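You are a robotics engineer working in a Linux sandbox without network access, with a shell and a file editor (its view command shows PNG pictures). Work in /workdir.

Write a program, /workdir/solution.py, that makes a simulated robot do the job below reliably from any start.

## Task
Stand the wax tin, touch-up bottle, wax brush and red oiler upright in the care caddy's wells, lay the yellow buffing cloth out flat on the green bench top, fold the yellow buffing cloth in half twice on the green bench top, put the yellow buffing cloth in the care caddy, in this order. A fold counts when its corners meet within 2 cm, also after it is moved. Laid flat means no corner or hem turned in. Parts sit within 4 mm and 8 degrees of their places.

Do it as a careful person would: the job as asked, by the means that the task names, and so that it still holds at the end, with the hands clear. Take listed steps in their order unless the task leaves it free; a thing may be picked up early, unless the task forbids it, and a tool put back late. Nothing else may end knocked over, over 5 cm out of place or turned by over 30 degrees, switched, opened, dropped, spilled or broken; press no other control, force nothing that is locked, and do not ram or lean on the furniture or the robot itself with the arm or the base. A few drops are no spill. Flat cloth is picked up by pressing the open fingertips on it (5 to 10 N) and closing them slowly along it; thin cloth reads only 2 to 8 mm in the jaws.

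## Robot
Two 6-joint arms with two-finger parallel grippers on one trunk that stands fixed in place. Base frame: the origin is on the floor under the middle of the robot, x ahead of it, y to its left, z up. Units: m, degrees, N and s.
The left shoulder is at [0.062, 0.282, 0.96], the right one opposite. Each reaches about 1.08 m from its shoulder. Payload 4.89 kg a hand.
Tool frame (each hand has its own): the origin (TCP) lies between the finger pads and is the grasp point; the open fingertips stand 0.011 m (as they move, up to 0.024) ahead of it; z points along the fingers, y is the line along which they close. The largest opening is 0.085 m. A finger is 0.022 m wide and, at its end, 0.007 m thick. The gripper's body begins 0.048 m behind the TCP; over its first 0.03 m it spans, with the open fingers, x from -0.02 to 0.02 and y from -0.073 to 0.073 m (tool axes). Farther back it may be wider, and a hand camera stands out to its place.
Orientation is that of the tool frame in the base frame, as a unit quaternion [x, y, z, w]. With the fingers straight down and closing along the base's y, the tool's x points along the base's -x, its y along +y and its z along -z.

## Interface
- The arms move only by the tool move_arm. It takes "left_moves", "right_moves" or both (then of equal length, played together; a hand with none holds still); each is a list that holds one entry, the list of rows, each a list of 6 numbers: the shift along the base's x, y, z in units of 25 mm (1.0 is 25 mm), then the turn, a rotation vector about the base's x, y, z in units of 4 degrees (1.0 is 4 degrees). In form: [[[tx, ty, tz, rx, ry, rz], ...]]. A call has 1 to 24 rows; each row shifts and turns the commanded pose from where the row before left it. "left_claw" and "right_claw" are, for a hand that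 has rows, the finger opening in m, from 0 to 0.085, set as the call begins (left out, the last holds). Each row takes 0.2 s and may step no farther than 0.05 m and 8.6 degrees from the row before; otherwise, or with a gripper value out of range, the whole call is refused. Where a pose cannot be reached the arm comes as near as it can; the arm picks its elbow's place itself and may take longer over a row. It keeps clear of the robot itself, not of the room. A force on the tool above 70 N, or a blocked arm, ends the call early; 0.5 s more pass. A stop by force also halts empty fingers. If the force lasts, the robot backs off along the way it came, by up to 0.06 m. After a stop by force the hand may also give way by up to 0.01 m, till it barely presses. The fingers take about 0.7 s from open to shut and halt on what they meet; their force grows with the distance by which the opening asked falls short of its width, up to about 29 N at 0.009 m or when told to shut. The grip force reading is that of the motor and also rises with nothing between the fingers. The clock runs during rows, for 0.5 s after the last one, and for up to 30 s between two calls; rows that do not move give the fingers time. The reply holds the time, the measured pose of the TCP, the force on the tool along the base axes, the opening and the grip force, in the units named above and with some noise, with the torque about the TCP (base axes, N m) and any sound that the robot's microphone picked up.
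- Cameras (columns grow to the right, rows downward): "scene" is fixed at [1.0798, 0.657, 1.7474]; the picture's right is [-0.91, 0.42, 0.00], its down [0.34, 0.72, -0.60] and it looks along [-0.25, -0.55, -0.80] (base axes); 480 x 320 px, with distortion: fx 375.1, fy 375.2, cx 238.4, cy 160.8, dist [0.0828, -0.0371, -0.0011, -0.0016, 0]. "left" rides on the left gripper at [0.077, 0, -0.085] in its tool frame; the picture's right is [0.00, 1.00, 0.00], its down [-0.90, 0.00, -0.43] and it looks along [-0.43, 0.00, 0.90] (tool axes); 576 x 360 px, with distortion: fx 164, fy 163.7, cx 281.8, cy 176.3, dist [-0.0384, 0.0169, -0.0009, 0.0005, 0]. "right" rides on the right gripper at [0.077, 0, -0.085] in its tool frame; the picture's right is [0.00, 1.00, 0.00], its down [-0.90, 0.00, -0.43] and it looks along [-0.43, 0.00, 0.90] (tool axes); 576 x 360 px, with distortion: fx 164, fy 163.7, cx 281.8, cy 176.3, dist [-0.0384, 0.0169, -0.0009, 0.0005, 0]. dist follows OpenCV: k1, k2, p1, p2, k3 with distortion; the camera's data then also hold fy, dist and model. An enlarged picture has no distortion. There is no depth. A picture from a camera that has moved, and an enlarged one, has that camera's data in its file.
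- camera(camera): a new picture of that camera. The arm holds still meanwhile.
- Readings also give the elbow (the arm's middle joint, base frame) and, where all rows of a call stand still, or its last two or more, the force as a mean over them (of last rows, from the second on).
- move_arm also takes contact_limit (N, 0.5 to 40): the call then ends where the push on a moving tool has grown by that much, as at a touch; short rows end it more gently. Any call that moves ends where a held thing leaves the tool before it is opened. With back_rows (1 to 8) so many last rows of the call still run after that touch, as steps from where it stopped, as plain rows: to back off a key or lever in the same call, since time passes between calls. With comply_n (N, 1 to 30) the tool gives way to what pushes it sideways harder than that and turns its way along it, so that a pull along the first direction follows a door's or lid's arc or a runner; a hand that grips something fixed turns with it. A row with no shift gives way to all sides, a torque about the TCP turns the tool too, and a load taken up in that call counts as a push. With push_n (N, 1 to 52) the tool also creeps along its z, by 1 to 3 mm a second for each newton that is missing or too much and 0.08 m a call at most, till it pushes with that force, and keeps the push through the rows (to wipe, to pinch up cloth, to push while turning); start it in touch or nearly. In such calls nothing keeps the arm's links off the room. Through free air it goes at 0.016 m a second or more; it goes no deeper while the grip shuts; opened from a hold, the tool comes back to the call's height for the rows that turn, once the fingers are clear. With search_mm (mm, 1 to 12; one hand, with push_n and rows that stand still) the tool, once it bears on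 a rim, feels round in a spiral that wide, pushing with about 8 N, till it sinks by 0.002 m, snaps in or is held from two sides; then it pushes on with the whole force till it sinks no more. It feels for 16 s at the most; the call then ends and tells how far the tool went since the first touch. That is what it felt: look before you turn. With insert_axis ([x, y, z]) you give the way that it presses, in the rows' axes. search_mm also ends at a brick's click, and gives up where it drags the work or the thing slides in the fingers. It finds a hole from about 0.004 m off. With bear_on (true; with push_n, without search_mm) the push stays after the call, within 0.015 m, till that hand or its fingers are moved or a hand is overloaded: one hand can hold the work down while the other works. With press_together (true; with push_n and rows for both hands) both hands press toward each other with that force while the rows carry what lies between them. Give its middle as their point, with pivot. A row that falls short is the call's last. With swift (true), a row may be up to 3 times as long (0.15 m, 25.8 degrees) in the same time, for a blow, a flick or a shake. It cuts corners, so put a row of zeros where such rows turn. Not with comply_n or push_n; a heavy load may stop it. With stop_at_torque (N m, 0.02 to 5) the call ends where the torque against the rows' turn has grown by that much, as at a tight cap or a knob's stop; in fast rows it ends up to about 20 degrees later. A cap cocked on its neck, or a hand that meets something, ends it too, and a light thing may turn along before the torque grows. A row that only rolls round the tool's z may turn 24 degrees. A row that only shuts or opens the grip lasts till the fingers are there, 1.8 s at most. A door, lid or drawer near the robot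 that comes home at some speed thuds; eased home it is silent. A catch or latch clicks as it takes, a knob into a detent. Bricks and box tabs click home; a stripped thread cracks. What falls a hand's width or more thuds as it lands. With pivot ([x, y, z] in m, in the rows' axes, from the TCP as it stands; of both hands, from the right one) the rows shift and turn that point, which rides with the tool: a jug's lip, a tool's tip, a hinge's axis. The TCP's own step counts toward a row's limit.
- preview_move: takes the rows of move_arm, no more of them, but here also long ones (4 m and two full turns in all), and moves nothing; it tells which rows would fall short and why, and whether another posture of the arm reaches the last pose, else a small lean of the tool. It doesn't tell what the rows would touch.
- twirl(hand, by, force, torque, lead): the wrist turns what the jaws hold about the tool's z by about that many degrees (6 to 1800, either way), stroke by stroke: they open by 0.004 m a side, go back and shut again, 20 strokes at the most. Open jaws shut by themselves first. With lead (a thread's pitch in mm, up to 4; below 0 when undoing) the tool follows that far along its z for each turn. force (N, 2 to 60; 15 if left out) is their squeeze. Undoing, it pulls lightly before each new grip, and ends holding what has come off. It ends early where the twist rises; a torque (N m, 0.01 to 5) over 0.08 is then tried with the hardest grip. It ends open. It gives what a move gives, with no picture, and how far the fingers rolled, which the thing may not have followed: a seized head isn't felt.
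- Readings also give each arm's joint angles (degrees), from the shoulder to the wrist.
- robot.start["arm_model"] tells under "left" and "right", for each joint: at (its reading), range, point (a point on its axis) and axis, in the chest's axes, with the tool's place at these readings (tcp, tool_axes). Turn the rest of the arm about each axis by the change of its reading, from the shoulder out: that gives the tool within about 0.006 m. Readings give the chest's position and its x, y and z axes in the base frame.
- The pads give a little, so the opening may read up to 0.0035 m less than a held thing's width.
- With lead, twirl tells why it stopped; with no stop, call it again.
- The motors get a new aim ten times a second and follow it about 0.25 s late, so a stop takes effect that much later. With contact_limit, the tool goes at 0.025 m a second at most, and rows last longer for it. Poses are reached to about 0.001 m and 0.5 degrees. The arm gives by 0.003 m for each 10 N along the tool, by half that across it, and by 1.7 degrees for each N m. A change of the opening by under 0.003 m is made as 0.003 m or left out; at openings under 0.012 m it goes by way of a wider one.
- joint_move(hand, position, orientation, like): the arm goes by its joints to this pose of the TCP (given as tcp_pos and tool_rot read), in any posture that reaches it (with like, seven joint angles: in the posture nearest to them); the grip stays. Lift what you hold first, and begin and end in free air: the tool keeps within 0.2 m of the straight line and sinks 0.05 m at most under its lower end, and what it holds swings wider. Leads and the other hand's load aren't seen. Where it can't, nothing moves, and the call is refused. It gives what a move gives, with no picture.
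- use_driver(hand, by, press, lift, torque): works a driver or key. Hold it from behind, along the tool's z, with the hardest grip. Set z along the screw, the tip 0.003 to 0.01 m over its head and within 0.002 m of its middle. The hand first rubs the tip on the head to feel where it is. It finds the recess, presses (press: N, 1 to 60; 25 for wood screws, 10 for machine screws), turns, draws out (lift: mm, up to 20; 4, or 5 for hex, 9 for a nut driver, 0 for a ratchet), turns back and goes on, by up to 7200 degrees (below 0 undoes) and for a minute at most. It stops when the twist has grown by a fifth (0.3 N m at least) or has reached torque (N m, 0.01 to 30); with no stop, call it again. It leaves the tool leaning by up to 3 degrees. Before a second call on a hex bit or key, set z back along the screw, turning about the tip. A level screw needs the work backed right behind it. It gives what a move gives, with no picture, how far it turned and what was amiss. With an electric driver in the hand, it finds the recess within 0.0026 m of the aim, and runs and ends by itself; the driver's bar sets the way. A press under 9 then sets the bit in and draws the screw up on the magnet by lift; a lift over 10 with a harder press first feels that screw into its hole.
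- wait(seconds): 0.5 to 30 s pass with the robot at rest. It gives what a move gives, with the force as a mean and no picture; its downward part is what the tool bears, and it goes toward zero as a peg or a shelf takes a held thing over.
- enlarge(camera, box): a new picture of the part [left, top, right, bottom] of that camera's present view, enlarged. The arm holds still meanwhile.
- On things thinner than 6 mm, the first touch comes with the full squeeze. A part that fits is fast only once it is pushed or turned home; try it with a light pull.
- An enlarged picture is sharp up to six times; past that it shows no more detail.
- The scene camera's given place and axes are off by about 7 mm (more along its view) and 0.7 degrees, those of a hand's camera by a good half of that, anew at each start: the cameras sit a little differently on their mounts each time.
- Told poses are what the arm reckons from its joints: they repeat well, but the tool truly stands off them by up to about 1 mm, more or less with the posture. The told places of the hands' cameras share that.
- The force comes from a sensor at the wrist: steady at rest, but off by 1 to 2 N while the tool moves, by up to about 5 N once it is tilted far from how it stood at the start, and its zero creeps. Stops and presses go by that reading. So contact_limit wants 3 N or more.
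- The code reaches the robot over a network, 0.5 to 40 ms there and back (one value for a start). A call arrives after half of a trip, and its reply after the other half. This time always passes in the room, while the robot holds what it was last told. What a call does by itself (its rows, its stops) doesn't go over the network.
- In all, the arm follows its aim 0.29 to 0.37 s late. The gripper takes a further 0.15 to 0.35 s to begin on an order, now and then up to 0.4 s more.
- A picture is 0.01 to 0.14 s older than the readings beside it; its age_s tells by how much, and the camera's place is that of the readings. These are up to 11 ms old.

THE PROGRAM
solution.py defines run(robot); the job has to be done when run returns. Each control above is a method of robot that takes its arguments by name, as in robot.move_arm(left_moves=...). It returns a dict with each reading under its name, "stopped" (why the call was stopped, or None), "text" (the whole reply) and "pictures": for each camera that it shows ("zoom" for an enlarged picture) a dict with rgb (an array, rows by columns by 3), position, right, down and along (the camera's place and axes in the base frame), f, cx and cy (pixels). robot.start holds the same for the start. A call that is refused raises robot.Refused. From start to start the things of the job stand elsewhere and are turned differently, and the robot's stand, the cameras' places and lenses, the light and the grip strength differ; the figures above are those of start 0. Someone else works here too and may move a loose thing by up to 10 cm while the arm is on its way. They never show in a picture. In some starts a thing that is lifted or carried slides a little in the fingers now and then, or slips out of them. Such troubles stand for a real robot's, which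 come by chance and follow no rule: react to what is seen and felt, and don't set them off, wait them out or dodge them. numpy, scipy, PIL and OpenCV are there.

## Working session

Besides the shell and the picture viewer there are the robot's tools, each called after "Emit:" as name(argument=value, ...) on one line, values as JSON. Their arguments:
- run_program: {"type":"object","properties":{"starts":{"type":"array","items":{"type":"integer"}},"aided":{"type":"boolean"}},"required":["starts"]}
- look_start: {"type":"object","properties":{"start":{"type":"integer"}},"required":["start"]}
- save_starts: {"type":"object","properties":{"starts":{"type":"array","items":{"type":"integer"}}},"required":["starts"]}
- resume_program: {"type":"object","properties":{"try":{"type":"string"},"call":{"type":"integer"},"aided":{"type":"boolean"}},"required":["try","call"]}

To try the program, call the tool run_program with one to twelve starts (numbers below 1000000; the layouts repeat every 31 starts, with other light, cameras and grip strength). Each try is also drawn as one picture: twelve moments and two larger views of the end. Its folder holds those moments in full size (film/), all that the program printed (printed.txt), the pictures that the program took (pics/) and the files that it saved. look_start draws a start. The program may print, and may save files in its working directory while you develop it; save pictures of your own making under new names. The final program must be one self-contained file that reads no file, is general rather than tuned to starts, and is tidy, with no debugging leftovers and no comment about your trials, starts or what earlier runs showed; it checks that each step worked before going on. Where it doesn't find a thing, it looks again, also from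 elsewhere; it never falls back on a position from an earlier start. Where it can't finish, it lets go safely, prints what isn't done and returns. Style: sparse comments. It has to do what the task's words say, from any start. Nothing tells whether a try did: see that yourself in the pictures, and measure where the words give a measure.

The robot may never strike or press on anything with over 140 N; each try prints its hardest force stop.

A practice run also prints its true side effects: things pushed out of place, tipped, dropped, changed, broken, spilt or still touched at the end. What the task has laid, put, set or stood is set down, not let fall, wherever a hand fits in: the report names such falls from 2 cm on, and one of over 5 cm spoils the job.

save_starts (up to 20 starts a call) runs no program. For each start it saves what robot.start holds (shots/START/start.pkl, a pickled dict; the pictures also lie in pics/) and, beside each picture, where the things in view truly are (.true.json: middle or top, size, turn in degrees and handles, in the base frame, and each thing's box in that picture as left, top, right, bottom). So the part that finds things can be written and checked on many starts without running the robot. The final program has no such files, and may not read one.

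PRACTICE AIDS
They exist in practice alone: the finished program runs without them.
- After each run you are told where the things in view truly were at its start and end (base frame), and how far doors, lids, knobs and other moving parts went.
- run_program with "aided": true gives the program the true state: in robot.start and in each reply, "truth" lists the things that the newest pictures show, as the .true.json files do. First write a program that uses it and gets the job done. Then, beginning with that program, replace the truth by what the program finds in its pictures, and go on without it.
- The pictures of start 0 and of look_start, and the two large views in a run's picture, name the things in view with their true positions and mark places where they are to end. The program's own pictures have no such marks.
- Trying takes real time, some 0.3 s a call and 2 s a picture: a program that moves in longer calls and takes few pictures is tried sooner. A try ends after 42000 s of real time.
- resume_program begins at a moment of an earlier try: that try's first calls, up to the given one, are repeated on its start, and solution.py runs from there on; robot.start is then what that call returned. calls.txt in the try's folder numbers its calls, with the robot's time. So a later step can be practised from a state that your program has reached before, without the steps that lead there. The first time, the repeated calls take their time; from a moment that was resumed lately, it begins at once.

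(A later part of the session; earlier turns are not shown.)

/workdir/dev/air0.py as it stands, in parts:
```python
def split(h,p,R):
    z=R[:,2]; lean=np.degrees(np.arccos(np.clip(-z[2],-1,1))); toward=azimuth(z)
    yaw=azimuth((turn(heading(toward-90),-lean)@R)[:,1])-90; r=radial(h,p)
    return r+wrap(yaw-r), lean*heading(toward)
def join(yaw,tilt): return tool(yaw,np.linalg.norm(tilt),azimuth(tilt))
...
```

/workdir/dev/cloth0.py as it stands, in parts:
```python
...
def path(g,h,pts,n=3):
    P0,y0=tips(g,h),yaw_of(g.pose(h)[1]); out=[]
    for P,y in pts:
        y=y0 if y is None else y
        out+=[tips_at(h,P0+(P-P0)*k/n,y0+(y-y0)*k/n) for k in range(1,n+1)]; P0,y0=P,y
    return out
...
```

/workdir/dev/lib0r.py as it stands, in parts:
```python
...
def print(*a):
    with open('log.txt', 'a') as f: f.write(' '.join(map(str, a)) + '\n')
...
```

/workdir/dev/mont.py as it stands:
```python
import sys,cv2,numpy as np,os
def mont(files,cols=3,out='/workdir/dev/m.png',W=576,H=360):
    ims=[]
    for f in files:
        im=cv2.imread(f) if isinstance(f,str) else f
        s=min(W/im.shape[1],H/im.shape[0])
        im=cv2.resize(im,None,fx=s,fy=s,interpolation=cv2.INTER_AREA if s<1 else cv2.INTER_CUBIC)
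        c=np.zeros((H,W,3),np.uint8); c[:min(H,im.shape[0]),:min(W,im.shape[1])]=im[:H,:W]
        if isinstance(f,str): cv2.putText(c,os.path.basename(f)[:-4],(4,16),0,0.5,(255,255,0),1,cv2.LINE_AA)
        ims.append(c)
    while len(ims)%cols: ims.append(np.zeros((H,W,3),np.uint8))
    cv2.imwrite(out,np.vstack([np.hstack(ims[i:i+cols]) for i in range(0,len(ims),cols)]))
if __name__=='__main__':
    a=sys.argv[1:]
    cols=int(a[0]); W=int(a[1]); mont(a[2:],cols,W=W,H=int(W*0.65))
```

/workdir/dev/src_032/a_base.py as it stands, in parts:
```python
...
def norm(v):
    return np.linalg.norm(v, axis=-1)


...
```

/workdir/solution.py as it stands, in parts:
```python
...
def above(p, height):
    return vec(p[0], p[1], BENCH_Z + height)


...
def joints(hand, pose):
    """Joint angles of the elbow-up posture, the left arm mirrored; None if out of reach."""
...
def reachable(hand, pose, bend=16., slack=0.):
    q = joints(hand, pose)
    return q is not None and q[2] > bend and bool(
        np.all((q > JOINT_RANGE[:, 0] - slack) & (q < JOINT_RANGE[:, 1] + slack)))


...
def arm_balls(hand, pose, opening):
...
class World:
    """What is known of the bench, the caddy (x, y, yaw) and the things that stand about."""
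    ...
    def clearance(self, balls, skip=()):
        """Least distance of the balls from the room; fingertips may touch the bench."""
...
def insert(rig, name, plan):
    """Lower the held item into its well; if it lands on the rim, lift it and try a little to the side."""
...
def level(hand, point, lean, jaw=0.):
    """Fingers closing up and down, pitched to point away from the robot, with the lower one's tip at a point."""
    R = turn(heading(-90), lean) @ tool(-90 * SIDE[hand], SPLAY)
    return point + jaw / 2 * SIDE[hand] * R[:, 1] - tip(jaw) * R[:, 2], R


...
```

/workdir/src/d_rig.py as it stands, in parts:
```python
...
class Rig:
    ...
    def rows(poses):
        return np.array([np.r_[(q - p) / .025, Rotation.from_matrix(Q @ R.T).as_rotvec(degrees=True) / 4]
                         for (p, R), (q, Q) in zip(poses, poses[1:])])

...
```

```bash
cd /workdir; R=runs/033_start; python3 dev/mont.py 4 400 ${R}141/v25_* ${R}148/v23_* ${R}125/v31_* ${R}153/v23_* ${R}154/v17_* ${R}125/v60_* ${R}137/v46_* ${R}125/v37_*
```

```text
(no output)
```

View /workdir/dev/m.png

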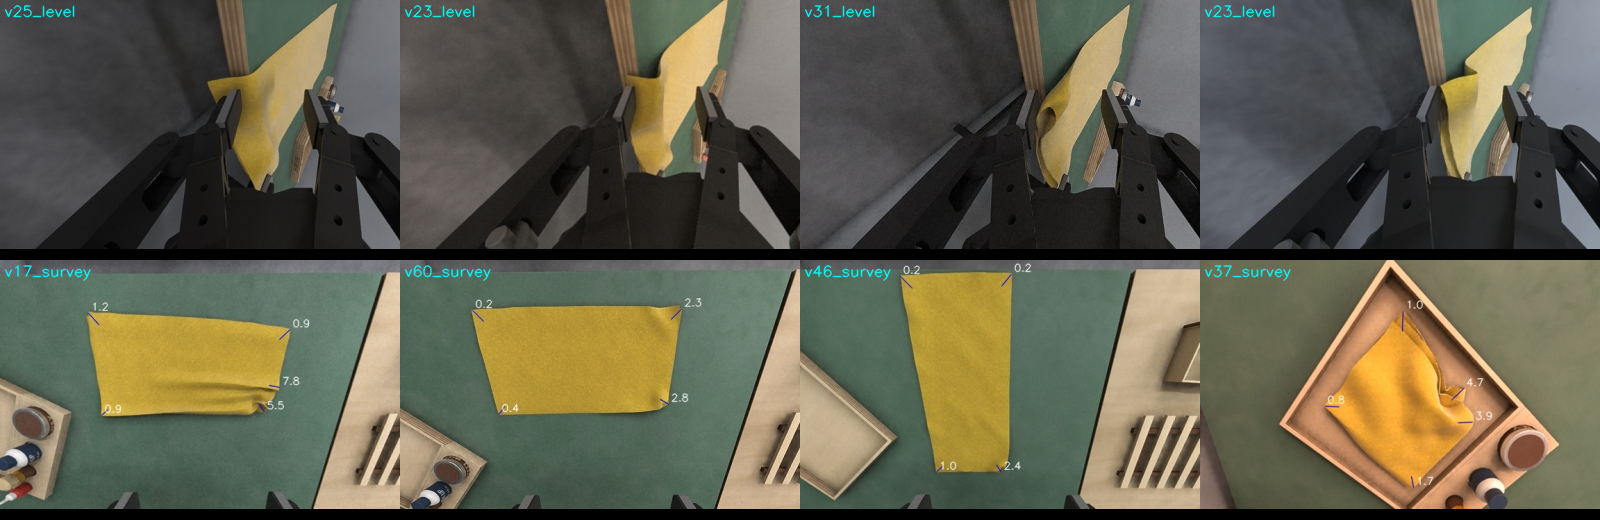

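```bash
cd /workdir; cat > /tmp/t.py <<'E'
import sys; sys.path.insert(0,'/workdir')
import solution as S
from solution import *
W=World(); W.front,W.back,W.right,W.left=.595,1.245,-.645,.395
for y in (.08,.11,.15,.19,.22):
    out=[]
    for sp in (-40,-30,-20,-10,0,8,20,35):
        S.SPLAY=sp; best=0
        for lean in range(50,100,2):
            p=level('left',above((.591,y),-.003),lean,.036)
            if reachable('left',p) and W.clearance(arm_balls('left',p,.036))>.001: best=lean
        out.append((sp,best))
    print(y,out)
S.SPLAY=8
for lean in (60,70,84): print(lean,joints('left',level('left',above((.591,.15),-.003),lean,.036)).round(),joints('right',level('right',above((.591,.02),-.003),lean,.036)).round())
E
python3 /tmp/t.py; grep -h -i -E 'reach|itself|limit|near' runs/0{19,20,26,27}_*/log.txt | sort | uniq | cut -c1-330 | head -8
```

```text
0.08 [(-40, 68), (-30, 96), (-20, 94), (-10, 90), (0, 86), (8, 82), (20, 76), (35, 74)]
0.11 [(-40, 70), (-30, 94), (-20, 92), (-10, 88), (0, 82), (8, 78), (20, 74), (35, 72)]
0.15 [(-40, 74), (-30, 92), (-20, 90), (-10, 84), (0, 78), (8, 74), (20, 70), (35, 70)]
0.19 [(-40, 80), (-30, 90), (-20, 86), (-10, 80), (0, 74), (8, 70), (20, 68), (35, 70)]
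0.22 [(-40, 92), (-30, 88), (-20, 82), (-10, 76), (0, 70), (8, 68), (20, 66), (35, 70)]
60 [ 17.  58. 129. 246.  96. -82.] [ 37.  58. 110. 226. 114. -71.]
70 [ 18.  66. 125. 261.  99. -84.] [ 39.  65. 107. 239. 118. -76.]
84 [ 19.  76. 118. 277. 101. -88.] [ 40.  75.  99. 256. 122. -85.]
```

```bash
cd /workdir; cat > dev/rough.py <<'E'
import sys,re,glob,math,numpy as np
for d in sorted(glob.glob(f'runs/{sys.argv[1]}_*')):
    L=open(d+'/log.txt').read().split('ITEMS DONE')[1].split('\n'); out='';rows=[];v=0;C=None
    for l in L:
        w=l.split()
        if not w: continue
        if w[0]=='cloth': C=np.array(eval(l.strip()[6:l.strip().index(']]')+2])); o=re.search(r'\]\] ([\d.]+)',l).group(1)
        if w[0]=='ROUND':
            if ' H' in out: rows.append(out+' >'+o)
            out='R'+w[1]
        if w[0]=='corner' and 'true' in w:
            k=w[w.index('true')+1]; off=[float(x) for x in re.findall(r'-?\d+',l.split('off')[1])]; out+=' %s@%d'%(k,math.hypot(*off[:2])/10+.5)
        if w[0]=='hangs': out+=' H%d'%(float(w[1])*100)
        if w[0]=='taut':
            out+=' T%d'%(float(w[1])*100); lo=C[np.argsort(C[:,2])[:2]]
            if float(w[1])>.315: out+='(%d)'%(np.linalg.norm(lo[0]-lo[1])/10+.5)
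    print(d[-3:],' | '.join(rows))
E
python3 dev/rough.py 033; R=runs/033_start; python3 dev/mont.py 6 320 ${R}1{25,26,27,30,33,37,41,44,46,48,53,54}/v01_*
```

```text
125 R0 3@3 H28 1@0 H32 3@3 H33 1@2 H40 3@0 T37(16) 2@0 T22 >0.63 | R0 3@19 H19 1@0 H30 0@12 H33 2@0 H42 1@0 T42(15) 0@4 T25 >0.93 | R1 2@5 H21 0@0 H21 3@4 H27 1@4 H27 3@7 T26 >0.35 | R2 2@13 H28 0@0 H34 2@0 H42 0@0 T42(13) 1@1 T24 >0.89
126 R0 3@0 H27 1@2 H35 3@2 H41 1@2 T38(16) >0.51 | R3 1@6 H34 3@8 H36 0@2 T32(7) >0.25 | R4 1@7 H21 2@0 H39 0@3 T42(16) 3@0 T24 >0.36 | R5 0@0 H39 2@4 T38(12) 1@2 1@2 T22 >0.51 | R7 1@3 H23 0@2 H38 1@2 T40(11) 2@5 T27 >0.74 | R10 3@4 H20 1@3 H22 3@2 H27 1@9 H32 2@0 T31 >0.35 | R12 3@4 H31 1@1 H35 3@0 H32 1@3 H35 3@0 T36(11) 0@3 T24 >0.66
127 R0 3@4 H24 1@0 H34 3@3 H36 0@0 T25 >0.65 | R2 1@5 H33 0@0 H40 2@0 T40(12) 3@0 T21 >0.68 | R4 3@3 H23 0@0 H33 2@0 H38 0@0 T41(12) 3@7 T20 >0.78 | R1 0@6 H30 2@0 H40 0@0 T42(13) 1@2 T27 >0.9 | R4 1@6 H28 2@0 H42 0@0 T41(15) 1@3 T25 >0.39
130 R0 1@5 H29 3@0 H34 1@10 H30 0@2 H20 1@8 T25 >0.28 | R1 3@1 H32 1@1 H30 0@5 H32 2@9 H28 0@4 T29 >0.43 | R2 0@3 H35 2@0 H38 0@3 T38(12) 1@5 T21 >0.8 | R1 1@11 H16 0@0 H36 2@2 H40 0@0 T39(18) 3@1 T24 >0.34
133 R0 1@4 H25 3@0 H35 1@0 H35 3@0 H38 1@0 T41(20) 2@0 T27 >0.93
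137 R0 0@11 H27 0@2 H38 2@1 T36(13) 3@7 T26 >0.74 | R5 0@9 H27 2@0 H38 0@3 T38(18) 3@1 T23 >0.4 | R6 2@0 H37 0@5 T37(10) 3@2 T24 >0.78 | R1 0@2 H15 1@8 H24 1@8 H27 2@3 H26 0@2 T28 >0.31 | R2 2@8 H28 0@0 H26 2@0 H42 1@2 T41(17) 0@2 T21 >0.93
141 R0 1@2 H23 2@3 H37 0@0 T37(12) 3@5 >0.16 | R1 0@3 H36 2@0 T37(10) 3@0 T23 >0.8 | R1 0@0 H25 3@8 H32 2@0 H39 0@2 T38(15) 1@0 T21 >0.75
144 R0 3@6 H30 1@0 H35 3@0 3@0 H28 1@1 H28 3@9 T23 >0.43 | R1 3@0 H40 1@2 T38(14) 0@8 T24 >0.76
146 R0 1@3 H21 2@0 H37 0@0 T42(12) 1@0 >0.15 | R1 3@4 H42 1@0 T39(14) 2@0 T20 >0.54 | R3 0@0 H28 2@9 H27 0@0 H27 1@0 H35 3@0 T36(12) 0@2 T24 >0.36 | R4 0@2 H38 2@0 T39(15) 1@3 T21 >0.65 | R7 1@9 H23 0@0 H39 2@0 T40(13) 1@2 T24 >0.45 | R8 2@0 H38 0@0 T40(12) 1@3 T25 >0.43 | R9 2@0 H38 0@0 T40(13) 3@2 T24 >0.39 | R10 3@2 H24 0@0 H41 2@1 T41(16) 3@3 >0.18 | R11 2@0 H21 0@0 H33 2@5 H35 0@0 H36 2@3 T41(18) 1@0 T21 >0.41
148 R0 3@3 H24 0@6 H32 3@4 H29 1@0 H39 3@0 T38(14) 0@0 T25 >0.83 | R1 0@6 H24 2@0 H26 0@7 H30 2@0 H29 0@9 T30 >0.41 | R2 0@0 H31 2@0 H37 0@0 T40(16) 1@0 1@0 >0.15 | R3 2@0 H36 0@0 T39(16) 3@3 T20 >0.34 | R4 1@0 H33 3@2 H35 1@0 H40 3@1 T38(18) 2@1 T22 >0.63
153 R0 1@0 H32 3@0 H35 1@8 H32 3@0 H41 1@0 T39(17) 0@0 T20 >0.65
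154 R0 2@8 H31 0@0 H37 2@0 T40(17) 1@0 T21 >0.84 | R1 0@4 H32 2@9 H36 0@0 H41 2@0 T41(14) 3@2 T21 >0.39 | R2 2@0 H36 0@0 T38(13) 3@10 T29 >0.71
```

View /workdir/dev/m.png

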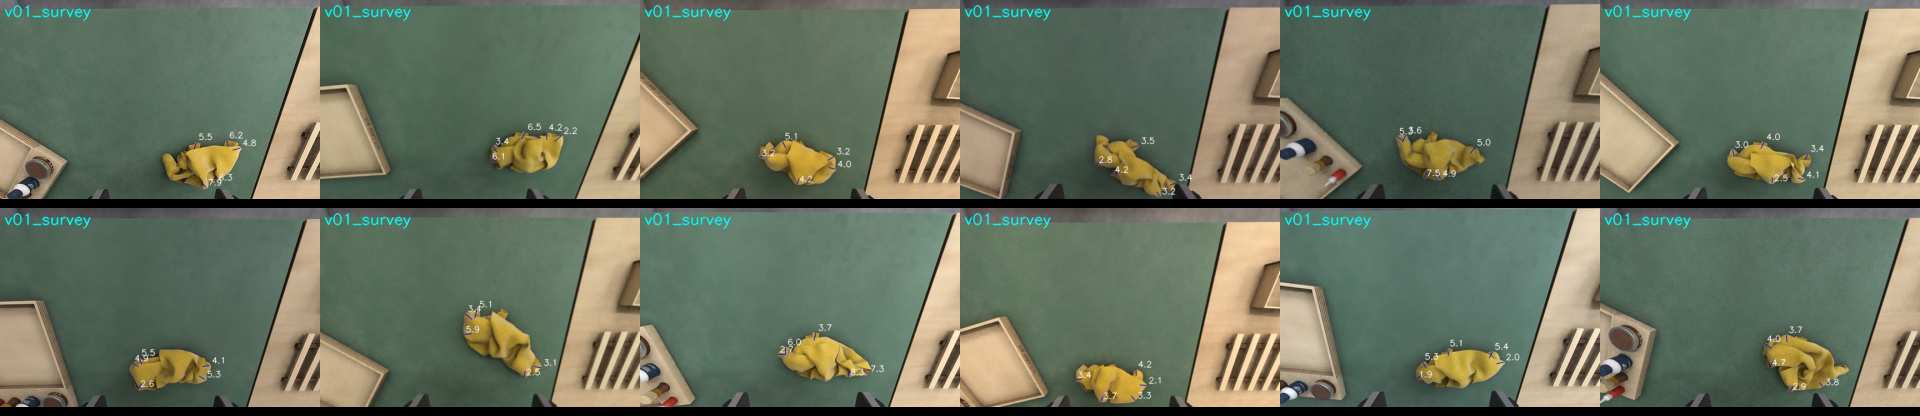

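```bash
cd /workdir; f(){ sed 's/  */ /g; s/t=.*//; s/, /,/g' ; }; sed -n '/^ROUND 8/,/^ROUND 9/p' runs/033_start146/log.txt | f | tail -14 | cut -c1-140; grep -E '^(6[2-5][0-9]) ' runs/033_start146/calls.txt | grep -v move_arm | tr '\n' ';'; ls runs/033_start146/pics | sed -n '1,3p;$p'; ls runs/033_start146/pics | wc -l
```

```text
 cloth [[766,-85,94],[759,-19,197],[734,-11,444],[805,-51,234]] 0.07 top 497 
 corner right [ 0.799 -0.043] az 101 angle 96 flaw 1.1 true 0 off [ 1. -1. -1.]
 pinch right 0.0044 lean 0
 taut 0.409 0.0021 0.0027 yaws -59 45 F -2.8 3.3
 cloth [[743,-119,352],[763,107,148],[765,337,321],[775,102,178]] 0.14 top 367 
 cloth [[636,-119,9],[738,103,1],[645,324,9],[740,96,2]] 0.3 top 24 
 corner left [0.757 0.132] az -160 angle 131 flaw 3.0 true 1 off [-19. -29. -1.]
 pinch left 0.0067 lean 0
 taut 0.255 0.004 0.0027 yaws -96 64 F -2.3 3.2
 cloth [[748,-45,350],[772,221,339],[750,309,129],[762,224,347]] 0.14 top 369 
 lay away
 cloth [[924,-45,7],[936,220,1],[696,321,10],[926,221,6]] 0.41 top 34 
 cloth [[916,-49,1],[939,214,1],[697,321,10],[927,217,8]] 0.43 top 29 
ROUND 9 call 653
626 1093.7 s camera;630 1100.9 s camera;633 1104.0 s enlarge;635 1108.0 s enlarge;643 1127.5 s camera;646 1134.2 s camera;653 1146.9 s enlarge;655 1148.9 s enlarge;000_left.json
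000_left.png
000_right.json
991_zoom.png
442
```

```bash
cd /workdir; R=runs/033_start; python3 dev/mont.py 6 320 ${R}125/v{03,09,49}_* ${R}141/v{05,11,37}_* ${R}148/v{09,42,50}_* ${R}154/v{05,28}_* ${R}153/v09_*  ${R}125/v{11,51}_* ${R}141/v{13,39}_* ${R}154/v{07,30}_*
```

```text
(no output)
```

View /workdir/dev/m.png

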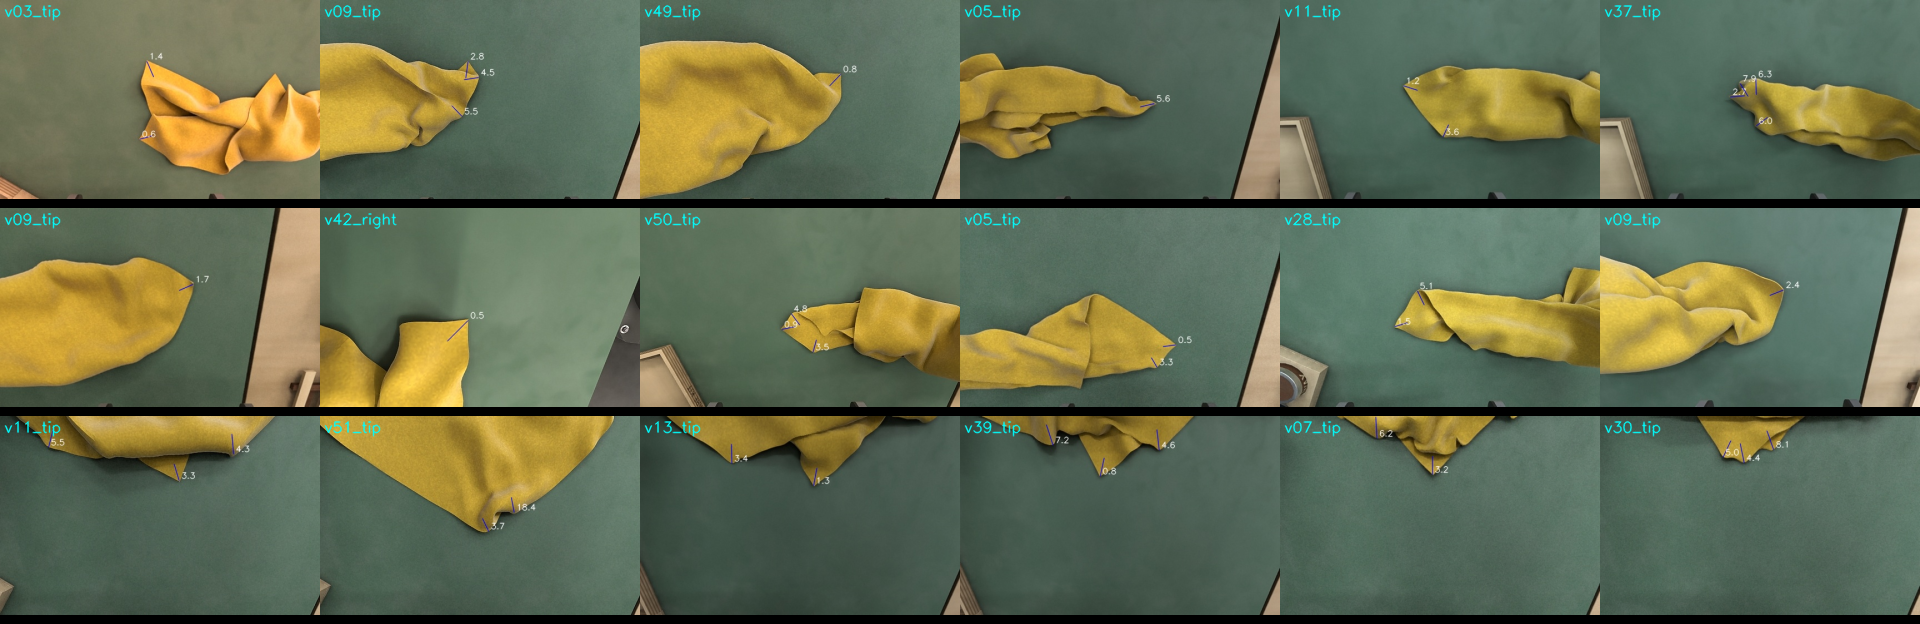

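```bash
cd /workdir; cat > dev/rough.py <<'E'
import sys,re,glob,math,numpy as np
rows=[]
for d in sorted(sum([glob.glob(f'runs/{r}_*') for r in sys.argv[1:]],[])):
    T=open(d+'/log.txt').read()
    if 'ITEMS DONE' not in T: continue
    st=None
    for l in T.split('ITEMS DONE')[1].split('\n'):
        w=l.split()
        if not w: continue
        if w[0]=='cloth':
            C=np.array(eval(l.strip()[6:l.strip().index(']]')+2])); o=float(re.search(r'\]\] ([\d.]+)',l).group(1))
            if st and st['k']==0: st['i']=np.argsort(C[:,1])[1:3]; st['k']=1
            elif st and st['k']==1: st['d']=np.linalg.norm((C[st['i'][0]]-C[st['i'][1]])[:2]); st['k']=2
        if w[0]=='taut':
            if st: st['T2']=float(w[1])
            elif float(w[1])>.315: st=dict(k=0,T=float(w[1]))
        if w[0]=='pinch' and st: st['w']=float(w[2])
        if w[0]=='TROUBLE': st=None
        if w[0]=='ROUND' and st: rows.append((st['d'],st['T'],st['w'],o)); st=None
print(' '.join('%d:T%d,w%.0f>%d'%(d/10+.5,T*100,w*1000,o*100) for d,T,w,o in sorted(rows)))
E
python3 dev/rough.py 030 033; grep -h -B3 'TROUBLE stopped' runs/033_start1{37,46}/log.txt | sed 's/  */ /g' | cut -c1-250 | head -9; for s in 125 130 153 127; do echo == $s; sed '/ITEMS DONE/q' runs/033_start$s/log.txt | grep -E '^(TROUBLE|RIGHT)|held|down.*\(0\.0' | cut -c1-110 | head -12; done
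```

```text
1:T40,w7>43 1:T38,w4>40 1:T40,w4>39 1:T38,w3>71 1:T41,w6>39 1:T41,w2>78 2:T38,w2>80 2:T39,w3>65 2:T32,w3>88 3:T38,w3>76 3:T38,w4>51 3:T41,w5>39 3:T39,w4>34 4:T38,w8>64 4:T40,w6>45 4:T42,w5>36 4:T41,w4>83 4:T39,w3>34 5:T40,w3>84 5:T39,w3>54 5:T38,w3>48 5:T41,w4>41 5:T42,w3>89 5:T37,w4>80 5:T38,w4>71 5:T39,w12>65 5:T42,w3>77 5:T39,w2>84 6:T42,w3>90 6:T41,w2>93 6:T40,w6>68 6:T36,w3>74 6:T37,w2>78 7:T38,w3>63 7:T42,w7>84 7:T37,w4>63 7:T38,w3>75 7:T42,w2>93 8:T36,w8>36 8:T36,w4>35 8:T40,w2>74 9:T36,w6>66 9:T32,w2>83 10:T37,w2>63 11:T38,w4>83 11:T38,w3>66 15:T38,w3>80 16:T39,w2>66 16:T41,w2>93 19:T40,w4>71
 corner right [0.627 0.042] az 48 angle 94 flaw 0.5 true 0 off [-0. 1. -1.]
 pinch right 0.0069 lean 0
 ! 340 move_arm stopped in row 2 (right hand): the held thing left the tool; the commanded pose is now the measured one
TROUBLE stopped in row 2 (right hand): the held thing left the tool; the commanded pose is now the measured one
--
 corner right [ 0.62 -0.021] az 44 angle 92 flaw 0.4 true 3 off [-0. 0. -1.]
 pinch right 0.0071 lean 0
 ! 516 move_arm stopped in row 2 (right hand): the held thing left the tool; the commanded pose is now the measured one
TROUBLE stopped in row 2 (right hand): the held thing left the tool; the commanded pose is now the measured one
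== 125
   ! 21 move_arm stopped in row 2 (right hand): the held thing left the tool; the commanded pose is now the me
TROUBLE stopped in row 2 (right hand): the held thing left the tool; the commanded pose is now the measured on
TROUBLE the wax tin is not where it was
== 130
TROUBLE the wax tin is not where it was
   down touch-up bottle (0.0017, 0) 4.6
   down touch-up bottle (0.0017, 180) 22.9
   down touch-up bottle (0.0017, 60) 4.8
   down touch-up bottle (0.0017, 240) 4.5
   down touch-up bottle (0.0017, 120) 4.5
   held [ 1.   4.5 -1.5] 0.51 w 0.0345 true [1, 0, 0] tilt 0/2
   down touch-up bottle (0.0017, 300) 4.4
   down touch-up bottle (0.0032, 0) 24.7
   down touch-up bottle (0.0032, 180) 24.4
   down touch-up bottle (0.0032, 390) 4.8
   down touch-up bottle (0.0032, 570) 24.5
== 153
   ! 21 move_arm stopped in row 7 (right hand): the held thing left the tool; the commanded pose is now the me
TROUBLE stopped in row 7 (right hand): the held thing left the tool; the commanded pose is now the measured on
   held [ 0. 45.  5.] 0.24 w 0.0448 true [-3, 12, 0] tilt 0/5
   ! 132 move_arm stopped in row 6 (right hand): the held thing left the tool; the commanded pose is now the m
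TROUBLE stopped in row 6 (right hand): the held thing left the tool; the commanded pose is now the measured on
   held [ 0.5 38.5 -4.5] 0.34 w 0.0052 true [2, 0, -1] tilt 2/4
== 127
   ! 67 move_arm stopped in row 5 (right hand): the held thing left the tool; the commanded pose is now the me
TROUBLE stopped in row 5 (right hand): the held thing left the tool; the commanded pose is now the measured on
TROUBLE neither hand can stand the touch-up bottle up
   down touch-up bottle (0.0017, 0) 0.1
```

```bash
cd /workdir; grep -B8 -m1 'TROUBLE the arms' runs/033_start130/log.txt | sed 's/  */ /g' | cut -c1-150; sed '/ITEMS DONE/q' runs/033_start127/log.txt | sed -n '/! 67/,/^ITEM wax brush/p' | grep -v -E 'caddy|oiler|brush' | sed 's/  */ /g' | cut -c1-150 | head -14
```

```text
 hangs 0.385 left
 cloth [[700, 5, 115], [728, 55, 259], [764, 72, 474], [751, 14, 272]] 0.1 top 506 t=1380/3256
 corner right [0.697 0.096] az 81 angle 86 flaw 2.4 true 0 off [0. 1. 3.]
 pinch right 0.0025 lean 0
 taut 0.398 0.0035 0.0025 yaws -126 46 F -2.9 4.2
 cloth [[750, -42, 348], [781, 191, 191], [780, 413, 341], [767, 233, 196]] 0.14 top 377 t=1413/3400
 cloth [[640, -40, 9], [720, 180, 13], [661, 412, 1], [702, 225, 8]] 0.27 top 30 t=1420/3431
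 corner left [0.735 0.122] az -177 angle 125 flaw 3.7 true 1 off [-15. 58. 11.]
TROUBLE the arms would meet at [0.7 0.11 0.79]
 ! 67 move_arm stopped in row 5 (right hand): the held thing left the tool; the commanded pose is now the measured one
TROUBLE stopped in row 5 (right hand): the held thing left the tool; the commanded pose is now the measured one
 item touch-up bottle [ 0.833 -0.293 0.746] 0.29 true [3, 3, 0] tilt 0/0
 lying touch-up bottle [ 0.5897 -0.6053 0.767 ] [-0.12 -0.99 -0.1 ] 0.61 true [251, 358, 27] tilt 0/96
TROUBLE neither hand can stand the touch-up bottle up
 item touch-up bottle [ 0.8333 -0.2932 0.746 ] 0.3 true [3, 3, 0] tilt 0/0
 lying touch-up bottle [ 0.9919 -0.6108 0.758 ] [ 0.4 -0.92 0. ] 0.29 true [-173, 360, 31] tilt 0/90
ITEM touch-up bottle 88 [-0.0, 0.03, -0.538, 6.429]
 look touch-up bottle [1.8 3. 0. ] 0.33 true [1, 0, 0] tilt 0/0
 look touch-up bottle [-0.5 0.3 0. ] 0.36 true [1, 0, 0] tilt 0/0
 down touch-up bottle (0, 0) 20.0
 down touch-up bottle (0.0017, 0) 0.1
 look touch-up bottle [4. 1. 0.] 0.5 true [-1, 0, 0] tilt 0/0
```

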